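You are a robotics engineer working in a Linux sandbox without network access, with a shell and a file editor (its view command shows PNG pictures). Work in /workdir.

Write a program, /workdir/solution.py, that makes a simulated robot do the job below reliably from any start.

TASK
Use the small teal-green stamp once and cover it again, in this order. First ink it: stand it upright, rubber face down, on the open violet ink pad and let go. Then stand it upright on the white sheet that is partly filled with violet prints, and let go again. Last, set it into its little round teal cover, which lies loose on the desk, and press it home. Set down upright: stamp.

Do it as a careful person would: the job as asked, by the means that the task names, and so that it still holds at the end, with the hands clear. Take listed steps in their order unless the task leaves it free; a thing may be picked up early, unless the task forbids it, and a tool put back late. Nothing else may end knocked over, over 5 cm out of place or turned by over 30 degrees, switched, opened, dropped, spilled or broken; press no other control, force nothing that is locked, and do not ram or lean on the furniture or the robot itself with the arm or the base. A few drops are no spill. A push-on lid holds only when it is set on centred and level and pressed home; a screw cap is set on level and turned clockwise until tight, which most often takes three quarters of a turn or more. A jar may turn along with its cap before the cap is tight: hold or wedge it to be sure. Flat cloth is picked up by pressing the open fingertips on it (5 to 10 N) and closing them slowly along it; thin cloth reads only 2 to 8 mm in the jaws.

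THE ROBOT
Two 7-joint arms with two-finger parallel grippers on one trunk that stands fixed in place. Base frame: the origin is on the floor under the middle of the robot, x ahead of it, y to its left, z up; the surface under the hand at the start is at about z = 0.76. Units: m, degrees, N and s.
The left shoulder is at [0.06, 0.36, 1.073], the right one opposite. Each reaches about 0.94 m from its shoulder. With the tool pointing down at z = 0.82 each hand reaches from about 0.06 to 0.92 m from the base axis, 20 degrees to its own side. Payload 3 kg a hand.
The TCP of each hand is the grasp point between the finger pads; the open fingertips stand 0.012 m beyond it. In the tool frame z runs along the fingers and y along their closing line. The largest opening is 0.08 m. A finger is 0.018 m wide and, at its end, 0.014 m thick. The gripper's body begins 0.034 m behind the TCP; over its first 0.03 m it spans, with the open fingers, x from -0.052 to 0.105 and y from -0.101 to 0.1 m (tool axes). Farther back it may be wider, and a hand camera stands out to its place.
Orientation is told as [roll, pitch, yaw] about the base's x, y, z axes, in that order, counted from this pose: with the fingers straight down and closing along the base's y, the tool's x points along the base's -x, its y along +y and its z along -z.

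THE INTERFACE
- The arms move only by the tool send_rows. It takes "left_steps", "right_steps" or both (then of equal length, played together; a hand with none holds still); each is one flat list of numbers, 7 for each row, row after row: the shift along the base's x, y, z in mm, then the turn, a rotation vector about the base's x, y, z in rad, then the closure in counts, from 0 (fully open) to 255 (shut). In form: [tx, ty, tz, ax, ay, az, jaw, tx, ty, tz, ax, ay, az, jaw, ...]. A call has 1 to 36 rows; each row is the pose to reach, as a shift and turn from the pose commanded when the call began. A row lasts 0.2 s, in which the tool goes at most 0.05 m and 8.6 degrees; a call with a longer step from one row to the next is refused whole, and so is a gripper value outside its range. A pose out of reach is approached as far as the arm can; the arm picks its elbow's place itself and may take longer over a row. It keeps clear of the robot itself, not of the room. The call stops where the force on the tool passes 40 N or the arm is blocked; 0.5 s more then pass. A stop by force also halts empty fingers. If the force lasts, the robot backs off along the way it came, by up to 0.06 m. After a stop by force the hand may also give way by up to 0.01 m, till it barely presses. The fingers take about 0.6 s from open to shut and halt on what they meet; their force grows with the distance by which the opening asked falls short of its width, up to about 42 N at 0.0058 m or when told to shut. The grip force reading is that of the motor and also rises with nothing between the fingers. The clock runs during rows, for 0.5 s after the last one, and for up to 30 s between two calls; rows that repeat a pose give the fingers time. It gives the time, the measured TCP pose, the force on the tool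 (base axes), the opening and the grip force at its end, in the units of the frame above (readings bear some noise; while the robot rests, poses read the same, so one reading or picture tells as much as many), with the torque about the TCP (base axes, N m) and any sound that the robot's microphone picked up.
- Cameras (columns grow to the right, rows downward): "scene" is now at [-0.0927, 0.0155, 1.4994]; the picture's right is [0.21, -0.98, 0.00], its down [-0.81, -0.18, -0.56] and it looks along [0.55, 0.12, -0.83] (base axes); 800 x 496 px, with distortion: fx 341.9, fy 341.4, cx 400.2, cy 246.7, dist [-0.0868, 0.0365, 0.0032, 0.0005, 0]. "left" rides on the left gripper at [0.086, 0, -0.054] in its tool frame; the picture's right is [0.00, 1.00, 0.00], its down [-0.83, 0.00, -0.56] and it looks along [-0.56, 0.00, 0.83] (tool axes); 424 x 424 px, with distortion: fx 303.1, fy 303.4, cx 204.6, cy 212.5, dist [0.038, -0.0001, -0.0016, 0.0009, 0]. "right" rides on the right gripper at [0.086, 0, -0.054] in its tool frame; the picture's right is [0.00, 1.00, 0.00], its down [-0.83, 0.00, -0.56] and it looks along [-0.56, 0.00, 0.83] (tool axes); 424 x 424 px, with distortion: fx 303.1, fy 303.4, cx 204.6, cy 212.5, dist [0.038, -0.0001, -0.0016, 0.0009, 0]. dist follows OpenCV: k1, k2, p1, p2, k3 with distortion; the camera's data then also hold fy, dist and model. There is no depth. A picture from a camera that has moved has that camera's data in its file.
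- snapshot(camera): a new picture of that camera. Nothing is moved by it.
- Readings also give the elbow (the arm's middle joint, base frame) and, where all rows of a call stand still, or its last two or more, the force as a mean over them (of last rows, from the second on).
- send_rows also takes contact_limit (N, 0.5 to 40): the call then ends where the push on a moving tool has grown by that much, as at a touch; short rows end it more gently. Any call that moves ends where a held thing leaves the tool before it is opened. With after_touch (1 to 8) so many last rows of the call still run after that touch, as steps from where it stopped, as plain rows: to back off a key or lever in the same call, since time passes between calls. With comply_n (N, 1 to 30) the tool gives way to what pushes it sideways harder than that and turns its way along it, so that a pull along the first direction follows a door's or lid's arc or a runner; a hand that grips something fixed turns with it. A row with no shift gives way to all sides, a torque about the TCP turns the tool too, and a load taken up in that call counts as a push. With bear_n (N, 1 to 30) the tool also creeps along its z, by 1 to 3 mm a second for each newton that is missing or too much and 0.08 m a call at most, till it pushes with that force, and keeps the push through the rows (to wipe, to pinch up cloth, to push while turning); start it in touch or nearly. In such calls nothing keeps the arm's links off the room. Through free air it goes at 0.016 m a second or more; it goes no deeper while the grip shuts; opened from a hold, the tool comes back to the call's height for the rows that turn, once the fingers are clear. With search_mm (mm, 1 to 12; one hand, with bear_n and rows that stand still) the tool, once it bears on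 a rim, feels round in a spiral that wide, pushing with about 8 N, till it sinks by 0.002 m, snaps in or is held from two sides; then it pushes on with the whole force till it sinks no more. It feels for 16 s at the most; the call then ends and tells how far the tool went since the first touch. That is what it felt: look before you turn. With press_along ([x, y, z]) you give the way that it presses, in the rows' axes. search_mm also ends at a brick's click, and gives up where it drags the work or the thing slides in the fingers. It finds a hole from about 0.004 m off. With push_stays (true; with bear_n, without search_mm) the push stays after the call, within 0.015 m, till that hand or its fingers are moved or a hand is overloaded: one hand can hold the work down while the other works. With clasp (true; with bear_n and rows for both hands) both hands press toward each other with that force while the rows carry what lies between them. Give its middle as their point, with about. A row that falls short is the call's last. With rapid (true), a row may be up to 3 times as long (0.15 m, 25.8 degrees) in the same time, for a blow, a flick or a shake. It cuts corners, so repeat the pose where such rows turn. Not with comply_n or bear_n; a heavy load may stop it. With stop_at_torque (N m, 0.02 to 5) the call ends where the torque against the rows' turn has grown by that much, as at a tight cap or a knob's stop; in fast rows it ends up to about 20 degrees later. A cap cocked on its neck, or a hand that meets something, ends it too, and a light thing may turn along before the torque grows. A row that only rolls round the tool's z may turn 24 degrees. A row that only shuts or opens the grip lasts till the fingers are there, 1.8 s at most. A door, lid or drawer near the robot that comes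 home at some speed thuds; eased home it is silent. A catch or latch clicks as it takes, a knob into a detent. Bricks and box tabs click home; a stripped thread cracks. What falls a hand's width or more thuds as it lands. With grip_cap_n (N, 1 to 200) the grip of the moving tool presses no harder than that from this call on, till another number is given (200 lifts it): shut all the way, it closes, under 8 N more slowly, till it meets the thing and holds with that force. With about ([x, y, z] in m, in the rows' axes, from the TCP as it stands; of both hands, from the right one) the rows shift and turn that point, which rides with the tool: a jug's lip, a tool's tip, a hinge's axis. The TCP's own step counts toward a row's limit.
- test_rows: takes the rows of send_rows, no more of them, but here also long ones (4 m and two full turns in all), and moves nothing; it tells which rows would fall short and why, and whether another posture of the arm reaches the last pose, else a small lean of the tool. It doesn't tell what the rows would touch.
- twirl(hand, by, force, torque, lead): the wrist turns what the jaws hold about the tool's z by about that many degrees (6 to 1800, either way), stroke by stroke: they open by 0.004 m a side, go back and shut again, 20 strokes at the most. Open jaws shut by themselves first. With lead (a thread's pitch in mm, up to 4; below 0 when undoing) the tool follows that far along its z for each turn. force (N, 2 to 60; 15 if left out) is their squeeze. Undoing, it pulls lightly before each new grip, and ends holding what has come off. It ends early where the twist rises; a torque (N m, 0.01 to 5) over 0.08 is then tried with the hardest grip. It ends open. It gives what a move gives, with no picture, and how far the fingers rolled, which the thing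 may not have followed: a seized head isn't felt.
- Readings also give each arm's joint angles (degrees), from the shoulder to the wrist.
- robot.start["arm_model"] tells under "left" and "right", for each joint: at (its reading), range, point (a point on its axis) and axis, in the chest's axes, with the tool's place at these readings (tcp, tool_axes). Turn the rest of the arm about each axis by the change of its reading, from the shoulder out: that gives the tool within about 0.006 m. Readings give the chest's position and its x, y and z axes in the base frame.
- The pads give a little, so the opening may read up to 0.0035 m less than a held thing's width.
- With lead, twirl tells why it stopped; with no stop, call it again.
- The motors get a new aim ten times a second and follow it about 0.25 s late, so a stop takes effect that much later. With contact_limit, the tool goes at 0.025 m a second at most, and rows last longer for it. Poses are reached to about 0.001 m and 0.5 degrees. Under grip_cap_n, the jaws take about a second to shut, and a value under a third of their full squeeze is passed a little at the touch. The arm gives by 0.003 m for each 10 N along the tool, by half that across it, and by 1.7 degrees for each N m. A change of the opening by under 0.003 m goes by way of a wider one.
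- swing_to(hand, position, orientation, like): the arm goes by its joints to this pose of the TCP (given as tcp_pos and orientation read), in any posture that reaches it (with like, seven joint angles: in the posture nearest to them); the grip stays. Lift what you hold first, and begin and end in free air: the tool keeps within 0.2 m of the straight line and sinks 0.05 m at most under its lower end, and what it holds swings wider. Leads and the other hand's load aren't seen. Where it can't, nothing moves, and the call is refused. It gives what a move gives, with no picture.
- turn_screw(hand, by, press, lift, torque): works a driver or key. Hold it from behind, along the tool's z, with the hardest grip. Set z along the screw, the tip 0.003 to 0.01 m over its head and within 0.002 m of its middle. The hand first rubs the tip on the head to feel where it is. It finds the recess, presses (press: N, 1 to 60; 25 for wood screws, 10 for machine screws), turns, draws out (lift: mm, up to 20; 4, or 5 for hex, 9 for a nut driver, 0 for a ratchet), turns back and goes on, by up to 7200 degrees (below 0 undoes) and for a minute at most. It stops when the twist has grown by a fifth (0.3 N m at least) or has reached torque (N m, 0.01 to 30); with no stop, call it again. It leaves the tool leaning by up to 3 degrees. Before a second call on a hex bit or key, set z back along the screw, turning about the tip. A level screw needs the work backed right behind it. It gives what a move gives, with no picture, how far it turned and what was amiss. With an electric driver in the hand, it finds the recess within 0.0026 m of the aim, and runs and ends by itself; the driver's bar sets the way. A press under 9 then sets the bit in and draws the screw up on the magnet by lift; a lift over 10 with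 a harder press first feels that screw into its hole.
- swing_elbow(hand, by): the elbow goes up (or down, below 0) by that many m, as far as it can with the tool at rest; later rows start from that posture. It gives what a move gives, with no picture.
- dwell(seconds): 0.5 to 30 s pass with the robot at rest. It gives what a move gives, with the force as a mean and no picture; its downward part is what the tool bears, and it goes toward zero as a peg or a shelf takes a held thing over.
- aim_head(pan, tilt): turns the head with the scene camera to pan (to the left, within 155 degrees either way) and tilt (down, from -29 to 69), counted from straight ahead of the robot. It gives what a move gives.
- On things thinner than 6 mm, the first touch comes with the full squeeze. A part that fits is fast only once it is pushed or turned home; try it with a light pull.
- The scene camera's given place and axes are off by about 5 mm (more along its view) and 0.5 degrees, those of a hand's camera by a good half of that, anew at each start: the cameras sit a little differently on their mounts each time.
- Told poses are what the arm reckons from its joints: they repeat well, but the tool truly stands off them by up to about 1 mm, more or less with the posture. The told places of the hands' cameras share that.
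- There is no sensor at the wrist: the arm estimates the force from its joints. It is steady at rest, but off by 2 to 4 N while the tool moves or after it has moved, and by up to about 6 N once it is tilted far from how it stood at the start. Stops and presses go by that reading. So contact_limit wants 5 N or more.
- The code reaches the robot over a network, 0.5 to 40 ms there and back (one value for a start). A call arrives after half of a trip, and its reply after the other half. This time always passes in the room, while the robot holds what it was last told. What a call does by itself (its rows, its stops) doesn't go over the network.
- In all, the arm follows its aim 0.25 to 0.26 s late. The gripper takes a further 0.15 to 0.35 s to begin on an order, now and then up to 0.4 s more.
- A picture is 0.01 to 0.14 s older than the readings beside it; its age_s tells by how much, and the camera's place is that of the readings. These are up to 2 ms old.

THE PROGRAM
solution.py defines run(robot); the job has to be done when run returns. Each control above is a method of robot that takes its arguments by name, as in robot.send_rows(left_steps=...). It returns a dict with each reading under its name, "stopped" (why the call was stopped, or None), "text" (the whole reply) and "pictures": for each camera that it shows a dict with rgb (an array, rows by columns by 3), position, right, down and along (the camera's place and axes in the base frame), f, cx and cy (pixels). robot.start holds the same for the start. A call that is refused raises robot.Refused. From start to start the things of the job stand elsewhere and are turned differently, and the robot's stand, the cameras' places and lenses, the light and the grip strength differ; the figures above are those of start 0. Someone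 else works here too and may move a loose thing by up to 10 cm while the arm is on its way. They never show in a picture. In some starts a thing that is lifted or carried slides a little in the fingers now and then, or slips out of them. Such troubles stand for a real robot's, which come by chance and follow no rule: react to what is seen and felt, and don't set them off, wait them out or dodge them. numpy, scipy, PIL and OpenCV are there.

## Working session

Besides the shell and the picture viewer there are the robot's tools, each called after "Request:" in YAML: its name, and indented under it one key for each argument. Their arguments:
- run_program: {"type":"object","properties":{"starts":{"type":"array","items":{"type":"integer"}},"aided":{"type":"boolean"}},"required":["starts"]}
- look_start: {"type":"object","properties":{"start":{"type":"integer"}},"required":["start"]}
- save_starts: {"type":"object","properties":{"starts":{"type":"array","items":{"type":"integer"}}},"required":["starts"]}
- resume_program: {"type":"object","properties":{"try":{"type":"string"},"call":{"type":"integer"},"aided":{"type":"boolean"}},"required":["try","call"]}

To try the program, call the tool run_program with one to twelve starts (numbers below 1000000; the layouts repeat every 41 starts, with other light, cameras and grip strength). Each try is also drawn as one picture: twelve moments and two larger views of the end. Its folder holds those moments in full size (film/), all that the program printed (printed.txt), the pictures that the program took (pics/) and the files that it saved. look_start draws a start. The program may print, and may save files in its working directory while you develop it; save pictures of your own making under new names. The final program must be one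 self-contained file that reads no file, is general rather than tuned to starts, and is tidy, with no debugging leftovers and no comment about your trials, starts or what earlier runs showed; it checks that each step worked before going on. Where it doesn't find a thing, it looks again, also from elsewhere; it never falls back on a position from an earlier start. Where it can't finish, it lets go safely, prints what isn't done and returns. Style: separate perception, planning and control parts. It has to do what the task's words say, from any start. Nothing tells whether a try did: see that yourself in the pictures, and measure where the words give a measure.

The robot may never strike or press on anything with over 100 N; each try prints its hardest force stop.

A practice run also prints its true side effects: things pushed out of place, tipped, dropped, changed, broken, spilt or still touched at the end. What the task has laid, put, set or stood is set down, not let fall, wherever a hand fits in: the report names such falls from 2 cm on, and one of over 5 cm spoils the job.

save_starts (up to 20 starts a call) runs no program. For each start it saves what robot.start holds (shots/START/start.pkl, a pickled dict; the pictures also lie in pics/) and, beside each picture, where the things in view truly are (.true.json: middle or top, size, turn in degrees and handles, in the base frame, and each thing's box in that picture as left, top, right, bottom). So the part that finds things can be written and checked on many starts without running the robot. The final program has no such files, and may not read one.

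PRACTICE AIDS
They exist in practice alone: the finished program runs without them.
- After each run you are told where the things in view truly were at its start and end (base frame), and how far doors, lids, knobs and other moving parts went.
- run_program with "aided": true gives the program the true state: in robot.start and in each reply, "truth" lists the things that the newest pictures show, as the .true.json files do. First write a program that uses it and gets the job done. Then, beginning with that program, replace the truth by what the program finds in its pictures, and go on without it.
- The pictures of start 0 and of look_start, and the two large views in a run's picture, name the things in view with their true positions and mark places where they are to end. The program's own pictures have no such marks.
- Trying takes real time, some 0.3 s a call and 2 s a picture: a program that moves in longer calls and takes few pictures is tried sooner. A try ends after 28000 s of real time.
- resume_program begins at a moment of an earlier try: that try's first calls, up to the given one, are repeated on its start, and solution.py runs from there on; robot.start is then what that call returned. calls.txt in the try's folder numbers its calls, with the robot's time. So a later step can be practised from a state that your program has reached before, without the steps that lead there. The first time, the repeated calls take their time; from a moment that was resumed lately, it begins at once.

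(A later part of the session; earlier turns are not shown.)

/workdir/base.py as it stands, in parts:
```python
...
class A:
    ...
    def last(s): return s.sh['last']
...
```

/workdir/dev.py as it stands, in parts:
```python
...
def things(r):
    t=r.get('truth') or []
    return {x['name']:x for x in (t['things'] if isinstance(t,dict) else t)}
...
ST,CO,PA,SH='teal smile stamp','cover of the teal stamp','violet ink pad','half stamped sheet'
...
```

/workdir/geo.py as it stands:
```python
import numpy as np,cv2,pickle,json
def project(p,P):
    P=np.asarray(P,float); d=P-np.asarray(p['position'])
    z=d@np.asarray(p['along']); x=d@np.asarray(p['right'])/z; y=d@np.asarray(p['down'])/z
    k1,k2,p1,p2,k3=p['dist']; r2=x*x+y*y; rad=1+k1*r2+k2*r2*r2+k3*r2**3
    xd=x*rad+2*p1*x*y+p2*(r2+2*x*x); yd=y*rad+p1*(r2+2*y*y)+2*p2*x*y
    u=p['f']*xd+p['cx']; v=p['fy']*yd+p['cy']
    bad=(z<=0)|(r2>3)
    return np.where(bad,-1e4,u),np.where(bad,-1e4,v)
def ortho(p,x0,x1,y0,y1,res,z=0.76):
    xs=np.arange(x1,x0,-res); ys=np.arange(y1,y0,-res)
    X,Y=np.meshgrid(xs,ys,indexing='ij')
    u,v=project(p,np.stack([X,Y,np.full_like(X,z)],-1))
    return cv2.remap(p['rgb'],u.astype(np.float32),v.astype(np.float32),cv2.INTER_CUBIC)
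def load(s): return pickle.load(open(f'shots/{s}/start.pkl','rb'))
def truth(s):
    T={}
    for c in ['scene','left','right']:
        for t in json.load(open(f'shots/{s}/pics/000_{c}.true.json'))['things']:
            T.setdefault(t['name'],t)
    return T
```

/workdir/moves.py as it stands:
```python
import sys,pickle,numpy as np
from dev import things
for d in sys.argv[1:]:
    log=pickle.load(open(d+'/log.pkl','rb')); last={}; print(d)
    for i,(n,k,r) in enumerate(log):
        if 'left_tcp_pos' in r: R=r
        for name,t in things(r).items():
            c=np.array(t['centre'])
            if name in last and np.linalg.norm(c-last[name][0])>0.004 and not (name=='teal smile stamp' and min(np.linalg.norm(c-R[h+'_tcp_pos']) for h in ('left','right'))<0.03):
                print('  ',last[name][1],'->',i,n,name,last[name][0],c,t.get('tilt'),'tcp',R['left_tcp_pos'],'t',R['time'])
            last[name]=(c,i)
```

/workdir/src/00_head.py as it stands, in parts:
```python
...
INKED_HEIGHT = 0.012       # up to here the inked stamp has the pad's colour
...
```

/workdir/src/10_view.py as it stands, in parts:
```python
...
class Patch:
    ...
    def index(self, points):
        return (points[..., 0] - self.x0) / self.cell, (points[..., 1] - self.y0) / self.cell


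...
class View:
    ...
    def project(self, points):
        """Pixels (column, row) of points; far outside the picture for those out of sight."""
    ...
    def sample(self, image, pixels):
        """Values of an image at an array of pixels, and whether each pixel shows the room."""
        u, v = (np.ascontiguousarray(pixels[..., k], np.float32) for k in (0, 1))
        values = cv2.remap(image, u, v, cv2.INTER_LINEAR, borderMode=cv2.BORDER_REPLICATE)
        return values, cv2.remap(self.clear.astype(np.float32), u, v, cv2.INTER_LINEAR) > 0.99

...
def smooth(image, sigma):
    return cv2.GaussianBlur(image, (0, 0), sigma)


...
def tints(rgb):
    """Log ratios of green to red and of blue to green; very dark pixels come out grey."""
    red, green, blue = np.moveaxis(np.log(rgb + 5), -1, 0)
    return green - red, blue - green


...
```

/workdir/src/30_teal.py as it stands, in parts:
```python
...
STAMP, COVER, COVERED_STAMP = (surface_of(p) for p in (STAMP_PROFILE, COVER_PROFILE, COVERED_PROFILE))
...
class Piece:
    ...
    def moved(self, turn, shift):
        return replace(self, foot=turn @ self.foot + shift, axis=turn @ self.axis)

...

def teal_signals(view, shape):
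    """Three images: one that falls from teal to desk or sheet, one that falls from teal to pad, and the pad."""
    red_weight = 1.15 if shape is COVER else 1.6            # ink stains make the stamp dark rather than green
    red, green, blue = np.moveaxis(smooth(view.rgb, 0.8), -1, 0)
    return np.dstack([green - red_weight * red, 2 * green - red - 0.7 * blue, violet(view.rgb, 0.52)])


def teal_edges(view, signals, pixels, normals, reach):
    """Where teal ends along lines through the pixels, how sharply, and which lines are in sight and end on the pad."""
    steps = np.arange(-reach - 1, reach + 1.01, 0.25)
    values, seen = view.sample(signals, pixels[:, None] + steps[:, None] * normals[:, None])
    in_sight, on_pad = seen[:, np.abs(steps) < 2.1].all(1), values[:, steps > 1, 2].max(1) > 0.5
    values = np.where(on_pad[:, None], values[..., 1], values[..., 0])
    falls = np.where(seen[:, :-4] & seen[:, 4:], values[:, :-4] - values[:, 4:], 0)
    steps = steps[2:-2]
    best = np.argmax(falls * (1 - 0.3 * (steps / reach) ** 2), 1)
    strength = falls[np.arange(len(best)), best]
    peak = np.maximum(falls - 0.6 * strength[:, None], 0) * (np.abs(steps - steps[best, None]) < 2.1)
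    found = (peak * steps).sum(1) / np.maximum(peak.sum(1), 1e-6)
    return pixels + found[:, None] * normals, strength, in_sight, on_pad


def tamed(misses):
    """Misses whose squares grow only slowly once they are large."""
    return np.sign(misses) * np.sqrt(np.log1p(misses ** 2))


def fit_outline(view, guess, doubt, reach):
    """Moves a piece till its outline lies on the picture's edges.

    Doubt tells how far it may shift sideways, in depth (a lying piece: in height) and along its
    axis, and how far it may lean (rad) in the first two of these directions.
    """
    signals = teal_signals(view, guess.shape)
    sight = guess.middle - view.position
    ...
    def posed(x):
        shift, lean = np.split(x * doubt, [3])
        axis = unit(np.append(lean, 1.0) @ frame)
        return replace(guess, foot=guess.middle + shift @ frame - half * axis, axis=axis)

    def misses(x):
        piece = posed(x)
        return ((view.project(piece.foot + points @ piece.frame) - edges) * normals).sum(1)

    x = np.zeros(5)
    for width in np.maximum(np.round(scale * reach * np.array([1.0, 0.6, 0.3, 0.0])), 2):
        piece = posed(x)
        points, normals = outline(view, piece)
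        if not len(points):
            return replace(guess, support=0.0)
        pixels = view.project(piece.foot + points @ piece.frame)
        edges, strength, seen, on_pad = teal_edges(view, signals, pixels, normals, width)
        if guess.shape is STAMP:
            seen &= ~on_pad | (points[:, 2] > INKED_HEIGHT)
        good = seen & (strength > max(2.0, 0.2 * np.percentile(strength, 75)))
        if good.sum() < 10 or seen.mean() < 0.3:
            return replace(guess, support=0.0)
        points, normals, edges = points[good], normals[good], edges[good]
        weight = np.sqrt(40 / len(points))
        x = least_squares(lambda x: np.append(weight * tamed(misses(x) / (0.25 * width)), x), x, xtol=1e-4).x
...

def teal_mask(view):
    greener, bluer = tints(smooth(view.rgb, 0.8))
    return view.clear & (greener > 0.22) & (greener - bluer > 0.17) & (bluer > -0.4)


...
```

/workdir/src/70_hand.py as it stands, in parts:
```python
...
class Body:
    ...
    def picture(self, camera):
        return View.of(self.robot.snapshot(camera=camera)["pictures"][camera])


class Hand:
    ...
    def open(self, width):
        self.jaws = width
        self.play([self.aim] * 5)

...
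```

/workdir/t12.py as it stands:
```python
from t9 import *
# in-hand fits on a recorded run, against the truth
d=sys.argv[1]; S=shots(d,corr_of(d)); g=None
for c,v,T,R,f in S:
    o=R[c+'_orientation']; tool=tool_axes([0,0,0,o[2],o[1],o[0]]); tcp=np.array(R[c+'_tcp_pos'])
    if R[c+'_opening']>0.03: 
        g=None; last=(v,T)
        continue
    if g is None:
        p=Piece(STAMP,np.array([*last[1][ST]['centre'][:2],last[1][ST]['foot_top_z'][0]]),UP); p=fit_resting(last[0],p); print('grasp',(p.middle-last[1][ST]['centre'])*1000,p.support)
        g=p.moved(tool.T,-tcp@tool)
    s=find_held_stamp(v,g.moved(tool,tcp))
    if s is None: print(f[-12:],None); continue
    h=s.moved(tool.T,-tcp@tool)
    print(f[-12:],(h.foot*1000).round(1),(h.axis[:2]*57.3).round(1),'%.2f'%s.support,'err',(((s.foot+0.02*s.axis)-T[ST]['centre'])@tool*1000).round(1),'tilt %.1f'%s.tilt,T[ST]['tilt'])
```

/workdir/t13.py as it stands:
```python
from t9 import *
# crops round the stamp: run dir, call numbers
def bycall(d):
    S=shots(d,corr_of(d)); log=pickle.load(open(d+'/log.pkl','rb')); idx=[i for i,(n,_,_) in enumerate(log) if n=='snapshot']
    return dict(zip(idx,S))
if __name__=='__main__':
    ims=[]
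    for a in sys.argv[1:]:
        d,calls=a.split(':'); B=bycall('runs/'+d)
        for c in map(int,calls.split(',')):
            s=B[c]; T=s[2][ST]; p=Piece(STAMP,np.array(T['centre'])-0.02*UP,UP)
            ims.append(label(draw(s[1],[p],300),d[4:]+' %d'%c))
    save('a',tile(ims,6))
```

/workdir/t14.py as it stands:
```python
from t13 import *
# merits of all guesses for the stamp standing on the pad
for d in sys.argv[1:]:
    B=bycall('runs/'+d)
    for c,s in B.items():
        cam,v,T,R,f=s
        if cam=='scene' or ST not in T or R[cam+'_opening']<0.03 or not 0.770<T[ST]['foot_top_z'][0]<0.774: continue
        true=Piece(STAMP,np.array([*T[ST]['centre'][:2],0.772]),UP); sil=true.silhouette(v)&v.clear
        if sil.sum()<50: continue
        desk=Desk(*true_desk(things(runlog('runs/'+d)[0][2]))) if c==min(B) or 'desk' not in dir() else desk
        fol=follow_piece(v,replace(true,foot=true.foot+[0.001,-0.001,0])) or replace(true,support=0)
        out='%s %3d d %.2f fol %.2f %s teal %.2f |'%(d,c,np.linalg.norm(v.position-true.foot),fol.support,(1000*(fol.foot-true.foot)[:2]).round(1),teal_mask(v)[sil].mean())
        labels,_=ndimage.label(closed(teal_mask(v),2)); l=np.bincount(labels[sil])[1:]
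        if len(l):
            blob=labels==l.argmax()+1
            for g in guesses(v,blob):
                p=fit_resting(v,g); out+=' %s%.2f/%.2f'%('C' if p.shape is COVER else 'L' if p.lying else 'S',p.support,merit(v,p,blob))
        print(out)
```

```bash
cd /workdir && python3 - <<'EOF'
p='src/30_teal.py'; s=open(p).read()
a=s.index('def teal_signals'); b=s.index('def tamed')
s=s[:a]+'''def teal_signals(view, shape):
    """Three images: one that falls from teal to desk or sheet, one that falls from teal to pad, and blueness."""
    red_weight = 1.15 if shape is COVER else 1.6            # ink stains make the stamp dark rather than green
    rgb = smooth(view.rgb, 0.8)
    red, green, blue = np.moveaxis(rgb, -1, 0)
    return np.dstack([green - red_weight * red, 2 * green - red - 0.7 * blue, tints(rgb)[1]])


@dataclass(frozen=True)
class Edges:
    """Where teal ends along a set of lines in a picture."""
    pixels: np.ndarray
    strength: np.ndarray
    in_sight: np.ndarray
    on_pad: np.ndarray          # the pad lies behind the edge
    faded: np.ndarray           # the teal turns into the pad's colour before it ends


def teal_edges(view, signals, pixels, normals, reach):
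    steps = np.arange(-reach - 1, reach + 1.01, 0.25)
    values, seen = view.sample(signals, pixels[:, None] + steps[:, None] * normals[:, None])
    in_sight, on_pad = seen[:, np.abs(steps) < 2.1].all(1), values[:, steps > 1, 2].max(1) > 0.52
    values = np.where(on_pad[:, None], values[..., 1], values[..., 0])
    falls = np.where(seen[:, :-4] & seen[:, 4:], values[:, :-4] - values[:, 4:], 0)
    steps = steps[2:-2]
    best = np.argmax(falls * (1 - 0.3 * (steps / reach) ** 2), 1)
    strength = falls[np.arange(len(best)), best]
    peak = np.maximum(falls - 0.6 * strength[:, None], 0) * (np.abs(steps - steps[best, None]) < 2.1)
    found = pixels + ((peak * steps).sum(1) / np.maximum(peak.sum(1), 1e-6))[:, None] * normals
    within, beyond = view.sample(signals, np.array([found - 2 * normals, found + 2 * normals]))[0][..., 2]
    return Edges(found, strength, in_sight, on_pad, on_pad & ((within > FADE) | (beyond < 0.52)))


'''.replace('FADE','0.05')+s[b:]
a=s.index('        pixels = view.project(piece.foot + points @ piece.frame)\n'); b=s.index('def teal_mask')
s=s[:a]+'''        edges = teal_edges(view, signals, view.project(piece.foot + points @ piece.frame), normals, width)
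        judged = edges.in_sight & ~(edges.faded & (points[:, 2] < INKED_HEIGHT) & (guess.shape is STAMP))
        good = judged & (edges.strength > max(2.0, 0.2 * np.percentile(edges.strength, 75)))
        if good.sum() < 10 or edges.in_sight.mean() < 0.3:
            return replace(guess, support=0.0)
        points, normals, pixels = points[good], normals[good], edges.pixels[good]
        weight = np.sqrt(40 / len(points))
        x = least_squares(lambda x: np.append(weight * tamed(misses(x) / (0.25 * width)), x), x, xtol=1e-4).x
    tolerance = max(0.6, 0.0004 * scale) * np.where(edges.on_pad[good], 1.5, 1.0)
    return replace(posed(x), support=(np.abs(misses(x)) < tolerance).sum() / judged.sum())


'''+s[b:]
s=s.replace("piece.frame) - edges) * normals","piece.frame) - pixels) * normals")
open(p,'w').write(s)
EOF
python3 t14.py 013_start0 013_start1 013_start2 013_start4 | awk '{print $1,$2,$6,$7,$8,$9,$(NF-2),$(NF-1),$NF}' | column -c 200 | head -30; for s in 013_start0 013_start4 019_start4 019_start27 019_start11 019_start9; do python3 t12.py runs/$s | head -6; done
```

```text
grasp [-0.312 -0.305 -0.35 ] 0.8938053097345132
035_left.png [-0.1  0.3 30.8] [ 0.3 -0.2] 0.91 err [ 0.4 -0.4  0.3] tilt 0.0 0
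039_left.png [ 0.   0.4 30.8] [ 0.3 -0.9] 0.89 err [-0.3 -0.1 -0.2] tilt 1.2 1
041_left.png [-0.3  0.2 30.8] [ 0.5 -0.6] 0.89 err [0.3 0.2 0.8] tilt 1.1 1
044_left.png [-0.1  0.1 30.8] [ 0.3 -0.4] 0.86 err [ 0.3 -0.  -0.1] tilt 0.8 1
grasp [ 0.298 -0.357 -0.35 ] 1.0
grasp [-0.535  0.85  -0.35 ] 1.0
036_left.png [-0.3 -0.1 29.3] [ 0.2 -0. ] 1.00 err [ 0.3  0.1 -0.1] tilt 0.2 0
039_left.png [ 0.   0.5 29.3] [-0.   0.1] 0.60 err [0.4 0.7 0.5] tilt 0.1 0
041_left.png [-0.1 -0.3 29.3] [0.1 0.3] 1.00 err [ 1.1  0.1 -0. ] tilt 0.2 0
043_left.png [-0.1 -0.3 29.3] [0.1 0.4] 1.00 err [1.1 0.4 0.1] tilt 0.3 0
046_left.png [-0.1 -0.3 29.3] [0.1 0.3] 0.93 err [1.  0.4 0.1] tilt 0.2 0
grasp [-0.014 -1.135 -0.35 ] 0.990990990990991
038_left.png None
040_left.png None
042_left.png None
044_left.png None
046_left.png None
grasp [ 0.079 -0.887 -0.35 ] 0.9469026548672567
039_left.png None
041_left.png None
043_left.png None
046_left.png None
048_left.png None
grasp [-0.038  1.251 -0.35 ] 0.7758620689655172
039_left.png None
042_left.png None
grasp [ 1.356  1.325 -0.35 ] 0.9375
061_left.png None
063_left.png None
grasp [-0.745  0.559 -0.35 ] 0.9814814814814815
037_left.png None
039_left.png None
041_left.png None
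043_left.png None
045_left.png Nonebash: column: command not found
```

```bash
cd /workdir && python3 - <<'EOF'
s=open('t12.py').read()
s=s.replace("last=(v,T)","last=(v,T,tool,tcp)").replace("g=p.moved(tool.T,-tcp@tool)","g=p.moved(last[2].T,-last[3]@last[2])")
open('t12.py','w').write(s)
EOF
for s in 019_start4 019_start27 019_start11 019_start9 019_start2 019_start28; do python3 t12.py runs/$s | head -3; done; python3 t14.py 013_start0 013_start1 013_start2 013_start4 | awk '{print $1,$2,$6,$(NF-2),$(NF-1),$NF}' | paste - - -
```

```text
grasp [-0.014 -1.135 -0.35 ] 0.990990990990991
038_left.png [ 0.   0.  30.4] [ 0.3 -0.4] 1.00 err [ 0.7 -0.3 -0.2] tilt 0.5 0
040_left.png [ 0.1  0.  30.4] [ 0.3 -0.4] 1.00 err [ 0.6 -0.5 -0.3] tilt 0.5 0
grasp [ 0.079 -0.887 -0.35 ] 0.9469026548672567
039_left.png [-19.4  -0.5  20.5] [39.8  0.5] 1.00 err [ 1.9 -0.7 -1. ] tilt 0.7 1
041_left.png [-19.1   0.   20.4] [39.8 -0.3] 1.00 err [ 1.7 -1.2 -1.6] tilt 0.3 1
grasp [-0.038  1.251 -0.35 ] 0.7758620689655172
039_left.png [12.1  0.3 27.2] [-24.1  -0.3] 0.69 err [-1.2  0.7  0.4] tilt 0.5 1
042_left.png [12.1  0.1 27.3] [-24.1  -0.2] 0.76 err [-1.5  0.5 -0.1] tilt 0.6 1
grasp [-0.745  0.559 -0.35 ] 0.9814814814814815
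037_left.png [ 0.7 -0.2 29.4] [-0.   0.3] 0.88 err [ 0.8 -0.  -0. ] tilt 0.2 0
039_left.png [ 0.7 -0.1 29.2] [-0.   0.3] 0.91 err [ 0.8  0.1 -0.1] tilt 0.2 0
grasp [-0.648 -0.683 -0.35 ] 0.926605504587156
038_left.png [ 0.   0.1 30.9] [ 0.1 -0.6] 0.96 err [ 0.3 -0.8  0.5] tilt 0.6 1
041_left.png [-0.1  0.2 30.9] [ 0.2 -0.7] 0.92 err [ 0.3 -0.8  0.6] tilt 0.7 1
grasp [-0.124  0.432 -0.35 ] 0.9902912621359223
037_left.png [ 0.1 -0.4 30.1] [0.2 0.1] 1.00 err [0.4 0.8 0.3] tilt 0.3 1
039_left.png [ 0.1 -0.5 30.1] [0.3 0.1] 1.00 err [0.4 0.8 0.3] tilt 0.4 1
013_start0 39 0.92 S0.90/0.90 L0.37/0.21 L0.36/0.14	013_start0 42 0.97 S0.97/0.97 L0.49/0.36 L0.57/0.57	013_start0 44 1.00 S1.00/1.00 L0.69/0.47 L0.67/0.67
013_start0 46 0.90 S0.92/0.92 L0.60/0.59 L0.11/-0.07	013_start0 48 0.98 S0.96/0.96 L0.36/0.25 L0.33/0.10	013_start0 51 1.00 S1.00/1.00 L0.12/-0.67 L0.22/-0.33
013_start0 65 0.98 S0.96/0.96 L0.47/0.39 L0.28/0.05	013_start0 67 1.00 S0.98/0.98 L0.41/0.36 L0.27/0.05	013_start0 70 1.00 S1.00/1.00 L0.19/-0.56 L0.21/-0.34
013_start1 40 1.00 S1.00/1.00 L0.42/0.20 L0.46/0.42	013_start1 42 1.00 S1.00/1.00 L0.39/0.17 L0.55/0.53	013_start1 45 1.00 S1.00/1.00 L0.41/-0.15 L0.25/-0.40
013_start2 40 0.92 S0.92/0.92 L0.43/0.22 L0.53/0.52	013_start2 43 1.00 S1.00/1.00 L0.48/0.22 L0.47/0.46	013_start2 45 0.90 S0.71/0.71 L0.41/0.23 L0.37/0.09
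013_start2 48 1.00 S1.00/1.00 L0.37/0.13 L0.56/0.56	013_start2 50 0.90 S0.92/0.92 L0.48/0.24 L0.31/0.02	013_start2 53 1.00 S1.00/1.00 L0.47/0.27 L0.65/0.65
013_start2 55 0.98 S0.96/0.96 L0.35/0.15 L0.38/0.35	013_start2 58 1.00 S1.00/1.00 L0.50/0.28 L0.54/0.53	013_start2 60 0.90 S0.88/0.88 L0.59/0.37 L0.45/0.30
013_start2 63 1.00 S1.00/1.00 L0.50/0.24 L0.60/0.60	013_start2 65 0.93 S0.89/0.89 L0.48/0.25 L0.39/0.10	013_start2 68 1.00 S1.00/1.00 L0.49/0.26 L0.69/0.69
013_start2 70 0.93 S0.91/0.91 L0.54/0.30 L0.27/-0.12	013_start2 73 1.00 S1.00/1.00 L0.48/0.18 L0.53/0.52	013_start2 75 0.92 S0.90/0.90 L0.42/0.18 L0.47/0.32
013_start4 40 0.97 S0.97/0.97 L0.55/0.31 L0.58/0.54	013_start4 43 0.79 S0.82/0.82 L0.42/0.18 L0.65/0.64	013_start4 45 0.91 S0.88/0.88 L0.24/0.05 L0.40/0.34
013_start4 48 0.82 S0.43/0.16 L0.14/-0.13 L0.12/-0.32	013_start4 51 0.77 S0.79/0.79 L0.43/0.19 L0.58/0.58	013_start4 53 0.88 S0.86/0.86 L0.23/0.04 L0.48/0.40
013_start4 56 0.79 S0.49/0.19 L0.12/-0.14 L0.19/-0.20	013_start4 59 0.68 S0.67/0.67 L0.45/0.21 L0.65/0.65	013_start4 61 0.85 S0.85/0.85 L0.39/0.20 L0.51/0.44
013_start4 64 0.81 S0.47/0.18 L0.17/-0.08 L0.23/-0.18		
```

```bash
cd /workdir && python3 - <<'EOF'
from dev import *
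log=pickle.load(open('runs/019_start2/log.pkl','rb'))
for i,(n,k,r) in enumerate(log):
    if i>=27 and 'left_tcp_pos' in r:
        T=things(r).get(ST,{})
        print(i,n,r['time'],r['left_tcp_pos'],r['left_orientation'],r['left_opening'],r['left_gripper_force'],T.get('centre'),T.get('tilt'),T.get('foot_top_z'),r['stopped'],len(k.get('left_steps',[]))//7)
print(log[-1][2]['text'][:900]); print(things(log[-1][2])[ST])
EOF
python3 moves.py runs/019_start7 runs/013_start1; ls runs/019_start2/film
```

```text
27 send_rows 53.4 [0.5214, 0.2945, 0.7895] [0.0, 0.0, -15.1] 0.0499 0.1 [0.522, 0.295, 0.78] 0 [0.76, 0.8] None 5
28 send_rows 56.7 [0.5214, 0.2945, 0.7894] [0.0, 0.0, -15.1] 0.0187 24.1 [0.522, 0.295, 0.78] 0 [0.76, 0.8] None 7
29 send_rows 61.3 [0.4916, 0.1184, 0.8164] [0.0, 0.0, -15.1] 0.0185 22.4 [0.492, 0.119, 0.806] 1 [0.786, 0.826] None 20
31 send_rows 62.5 [0.4915, 0.1184, 0.8163] [0.0, 0.0, -15.1] 0.0185 22.2 [0.492, 0.119, 0.806] 1 [0.786, 0.826] None 3
33 send_rows 63.7 [0.4915, 0.1184, 0.8163] [0.0, 0.0, -15.1] 0.0185 22.3 [0.492, 0.119, 0.806] 1 [0.786, 0.826] None 3
35 send_rows 64.8 [0.4915, 0.1184, 0.8163] [0.0, 0.0, -15.1] 0.0185 21.9 [0.492, 0.119, 0.806] 1 [0.786, 0.826] None 3
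37 send_rows 66.0 [0.4915, 0.1184, 0.8163] [0.0, 0.0, -15.1] 0.0185 22.7 [0.492, 0.119, 0.806] 1 [0.786, 0.826] None 3
39 send_rows 67.3 [0.4915, 0.1184, 0.8163] [0.0, 0.0, -15.1] 0.0185 21.8 [0.492, 0.119, 0.806] 1 [0.786, 0.826] None 3
41 send_rows 68.5 [0.4915, 0.1184, 0.8163] [0.0, 0.0, -15.1] 0.0185 22.2 [0.492, 0.119, 0.806] 1 [0.786, 0.826] None 3
43 send_rows 69.7 [0.4915, 0.1184, 0.8163] [0.0, 0.0, -15.1] 0.0185 22.0 [0.492, 0.119, 0.806] 1 [0.786, 0.826] None 3
45 send_rows 71.7 [0.5069, 0.2089, 0.816] [0.0, -0.2, -15.0] 0.0 0.1 [0.476, 0.215, 0.771] 101 [0.753, 0.789] stopped in row 8 (left hand): the held thing left the tool; the commanded pose is now the measured one 17
time: 71.7
left_tcp_pos: [0.5069, 0.2089, 0.816]
left_orientation: [0.0, -0.2, -15.0]
left_ft_force: [-1.5, -1.8, 0.4]
left_torque: [0.04, -0.26, 0.03]
left_opening: 0.0
left_gripper_force: 0.1
left_joint angles: [11.5, 16.7, 6.4, 142.5, -5.2, 20.8, 7.4]
left_elbow: [0.2239, 0.317, 1.352]
right_tcp_pos: [0.4198, -0.4993, 1.1033]
right_orientation: [0.0, 0.0, 0.0]
right_ft_force: [0.0, -0.1, -1.8]
right_torque: [0.08, 0.12, 0.03]
right_opening: 0.0801
right_gripper_force: 0.0
right_joint angles: [13.1, -35.1, -30.0, 143.0, -17.9, 69.2, -5.6]
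right_elbow: [-0.05, -0.4281, 1.3729]
left joints allow a turn about the tool's z of: [260.0, -160.0]
chest position: [-0.0, 0.0005, 1.073]
chest axes: [[1.0, 0.0001, -0.0001], [-0.0001, 1.0, -0.0004], [0.0001, 0.0004, 1.0]]
head pan, tilt: [9.8, 42.4]
stopped in row 8 (left hand): the held thing left the tool; the commanded pose is now the measured o
{'name': 'teal smile stamp', 'centre': [0.476, 0.215, 0.771], 'size': [0.026, 0.025, 0.04], 'yaw': 107.0, 'tilt': 101, 'foot_top_z': [0.753, 0.789]}
runs/019_start7
   22 -> 23 send_rows teal smile stamp [0.516 0.324 0.78 ] [0.575 0.318 0.78 ] 0 tcp [0.5163, 0.3237, 0.8452] t 47.1
runs/013_start1
00_0s.png
01_7s.png
02_13s.png
03_19s.png
04_25s.png
05_32s.png
06_46s.png
07_52s.png
08_57s.png
09_62s.png
10_68s.png
11_72s.png
```

View /workdir/runs/019_start2/film.png

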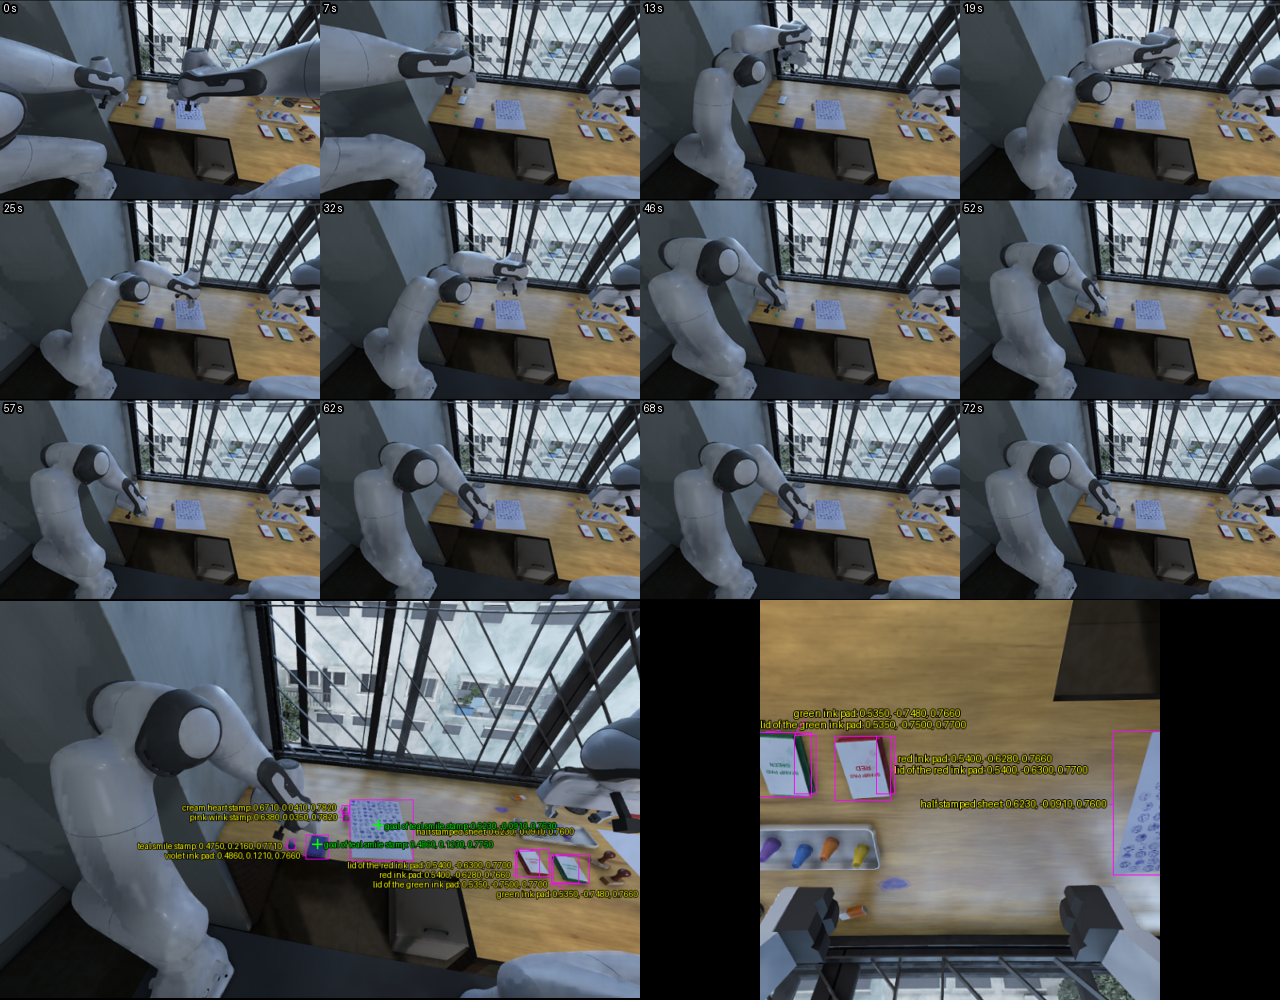

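```bash
cd /workdir && cat > solution.py <<'EOF'
import numpy as np
def run(robot):
    T={}; h=np.array([np.cos(np.radians(75)),np.sin(np.radians(75)),0]); ax=np.array([-h[1],h[0],0]); up=np.array([0,0,1.])
    def send(rows,**k):
        r=robot.send_rows(left_steps=[float(v) for p,a,j in rows for v in (*p,*(np.radians(a)*ax),j)],**k)
        t=r.get('truth') or []
        for x in (t['things'] if isinstance(t,dict) else t): T[x['name']]=x
        return r
    def show(tag,r): s=T['teal smile stamp']; print(tag,r['left_tcp_pos'][2],r['left_ft_force'][2],r['left_opening'],s['centre'],s['tilt'],r['stopped'] or '',end=' | ')
    for th,gap in ((14,1),(18,1),(18,4),(22,1),(22,4),(25,1),(28,1),(31,1)):
        t=np.radians(th); d=(8.6-8.6*np.cos(t)+30*np.sin(t))*h+(8.6*np.sin(t)+30*np.cos(t)-30+gap)*up
        r=send([(6*up,0,255)]+[(6*up+d*k/4,th*k/4,255) for k in range(1,5)]+[(d+3*up,th,255)]+[(d,th,255)]*3); show('\n%d gap %d'%(th,gap),r)
        r=send([(0*d,0,96)]*8); show('open',r)
        if T['teal smile stamp']['tilt']>30: break
        e=1000*(np.array(T['teal smile stamp']['centre'])-r['left_tcp_pos']); e[2]=790-1000*r['left_tcp_pos'][2]
        r=send([(e*k/4,-th*k/4,96) for k in range(1,5)]+[(e,-th,96)]*2+[(e,-th,255)]*7)
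EOF
```

```text
(no output)
```

Request:
resume_program:
  try: "runs/019_start4"
  call: 28
  aided: true

```text
start 4: the program ran to its end; ended at 119 s after 23 calls; force stops 0; side effects: teal stamp tipped; picture: runs/020_start4/film.png
truly, at the start (base frame, m): teal smile stamp middle [0.681, 0.254, 0.78], turned -93.0 degrees; violet ink pad middle [0.797, 0.135, 0.766], turned -143.0 degrees; half stamped sheet middle [0.723, -0.141, 0.76], its own corners [[0.563, -0.055, 0.76], [0.589, -0.264, 0.76], [0.884, -0.227, 0.76], [0.858, -0.019, 0.761]], 100% lying open; cover of the teal stamp middle [0.902, 0.107, 0.763], turned 124.0 degrees; pink wink stamp middle [0.738, -0.015, 0.782], turned -50.0 degrees; cream heart stamp middle [0.771, -0.009, 0.782], turned -100.0 degrees; cover of the pink stamp middle [0.738, -0.015, 0.763], turned -50.0 degrees; cover of the cream stamp middle [0.771, -0.009, 0.763], turned -100.0 degrees; lid of the violet ink pad middle [0.8, 0.25, 0.766], turned -90.0 degrees
truly, at the end (base frame, m): teal smile stamp middle [0.687, 0.292, 0.771], turned 18.0 degrees; violet ink pad middle [0.797, 0.135, 0.766], turned -143.0 degrees; half stamped sheet middle [0.723, -0.141, 0.76], its own corners [[0.563, -0.055, 0.76], [0.589, -0.264, 0.76], [0.884, -0.227, 0.76], [0.858, -0.019, 0.761]], 100% lying open; cover of the teal stamp middle [0.902, 0.107, 0.763], turned 124.0 degrees; lid of the violet ink pad middle [0.8, 0.25, 0.766], turned -90.0 degrees; pink wink stamp middle [0.738, -0.015, 0.782], turned -50.0 degrees; cover of the pink stamp middle [0.738, -0.015, 0.763], turned -50.0 degrees; cream heart stamp middle [0.771, -0.009, 0.782], turned -100.0 degrees; cover of the cream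 stamp middle [0.771, -0.009, 0.763], turned -100.0 degrees; lid of the red ink pad middle [0.64, -0.68, 0.77], turned -86.0 degrees; red ink pad middle [0.64, -0.678, 0.766], turned -86.0 degrees

14 gap 1 0.7923 -0.3 0.0185 [0.682, 0.258, 0.782] 14  | open 0.7924 0.2 0.0495 [0.681, 0.253, 0.78] 0  | 
18 gap 1 0.792 2.1 0.0187 [0.683, 0.26, 0.783] 18  | open 0.792 2.2 0.0498 [0.681, 0.253, 0.78] 0  | 
18 gap 4 0.7954 -0.1 0.0185 [0.683, 0.259, 0.786] 18  | open 0.7954 -0.6 0.0495 [0.681, 0.253, 0.78] 0  | 
22 gap 1 0.7921 1.1 0.0185 [0.684, 0.261, 0.783] 22  | open 0.7921 1.3 0.0495 [0.681, 0.253, 0.78] 0  | 
22 gap 4 0.7951 0.8 0.0185 [0.683, 0.262, 0.785] 22  | open 0.7951 2.2 0.0505 [0.68, 0.253, 0.78] 0  | 
25 gap 1 0.7912 -1.2 0.0185 [0.682, 0.262, 0.782] 25  | open 0.7912 -0.7 0.0495 [0.68, 0.253, 0.78] 0  | 
28 gap 1 0.7916 2.0 0.0182 [0.683, 0.263, 0.783] 28  | open 0.7916 2.0 0.0503 [0.68, 0.253, 0.78] 0  | 
31 gap 1 0.7913 1.6 0.0185 [0.683, 0.264, 0.783] 31  | open 0.7913 1.0 0.0505 [0.687, 0.292, 0.771] 101  |
```

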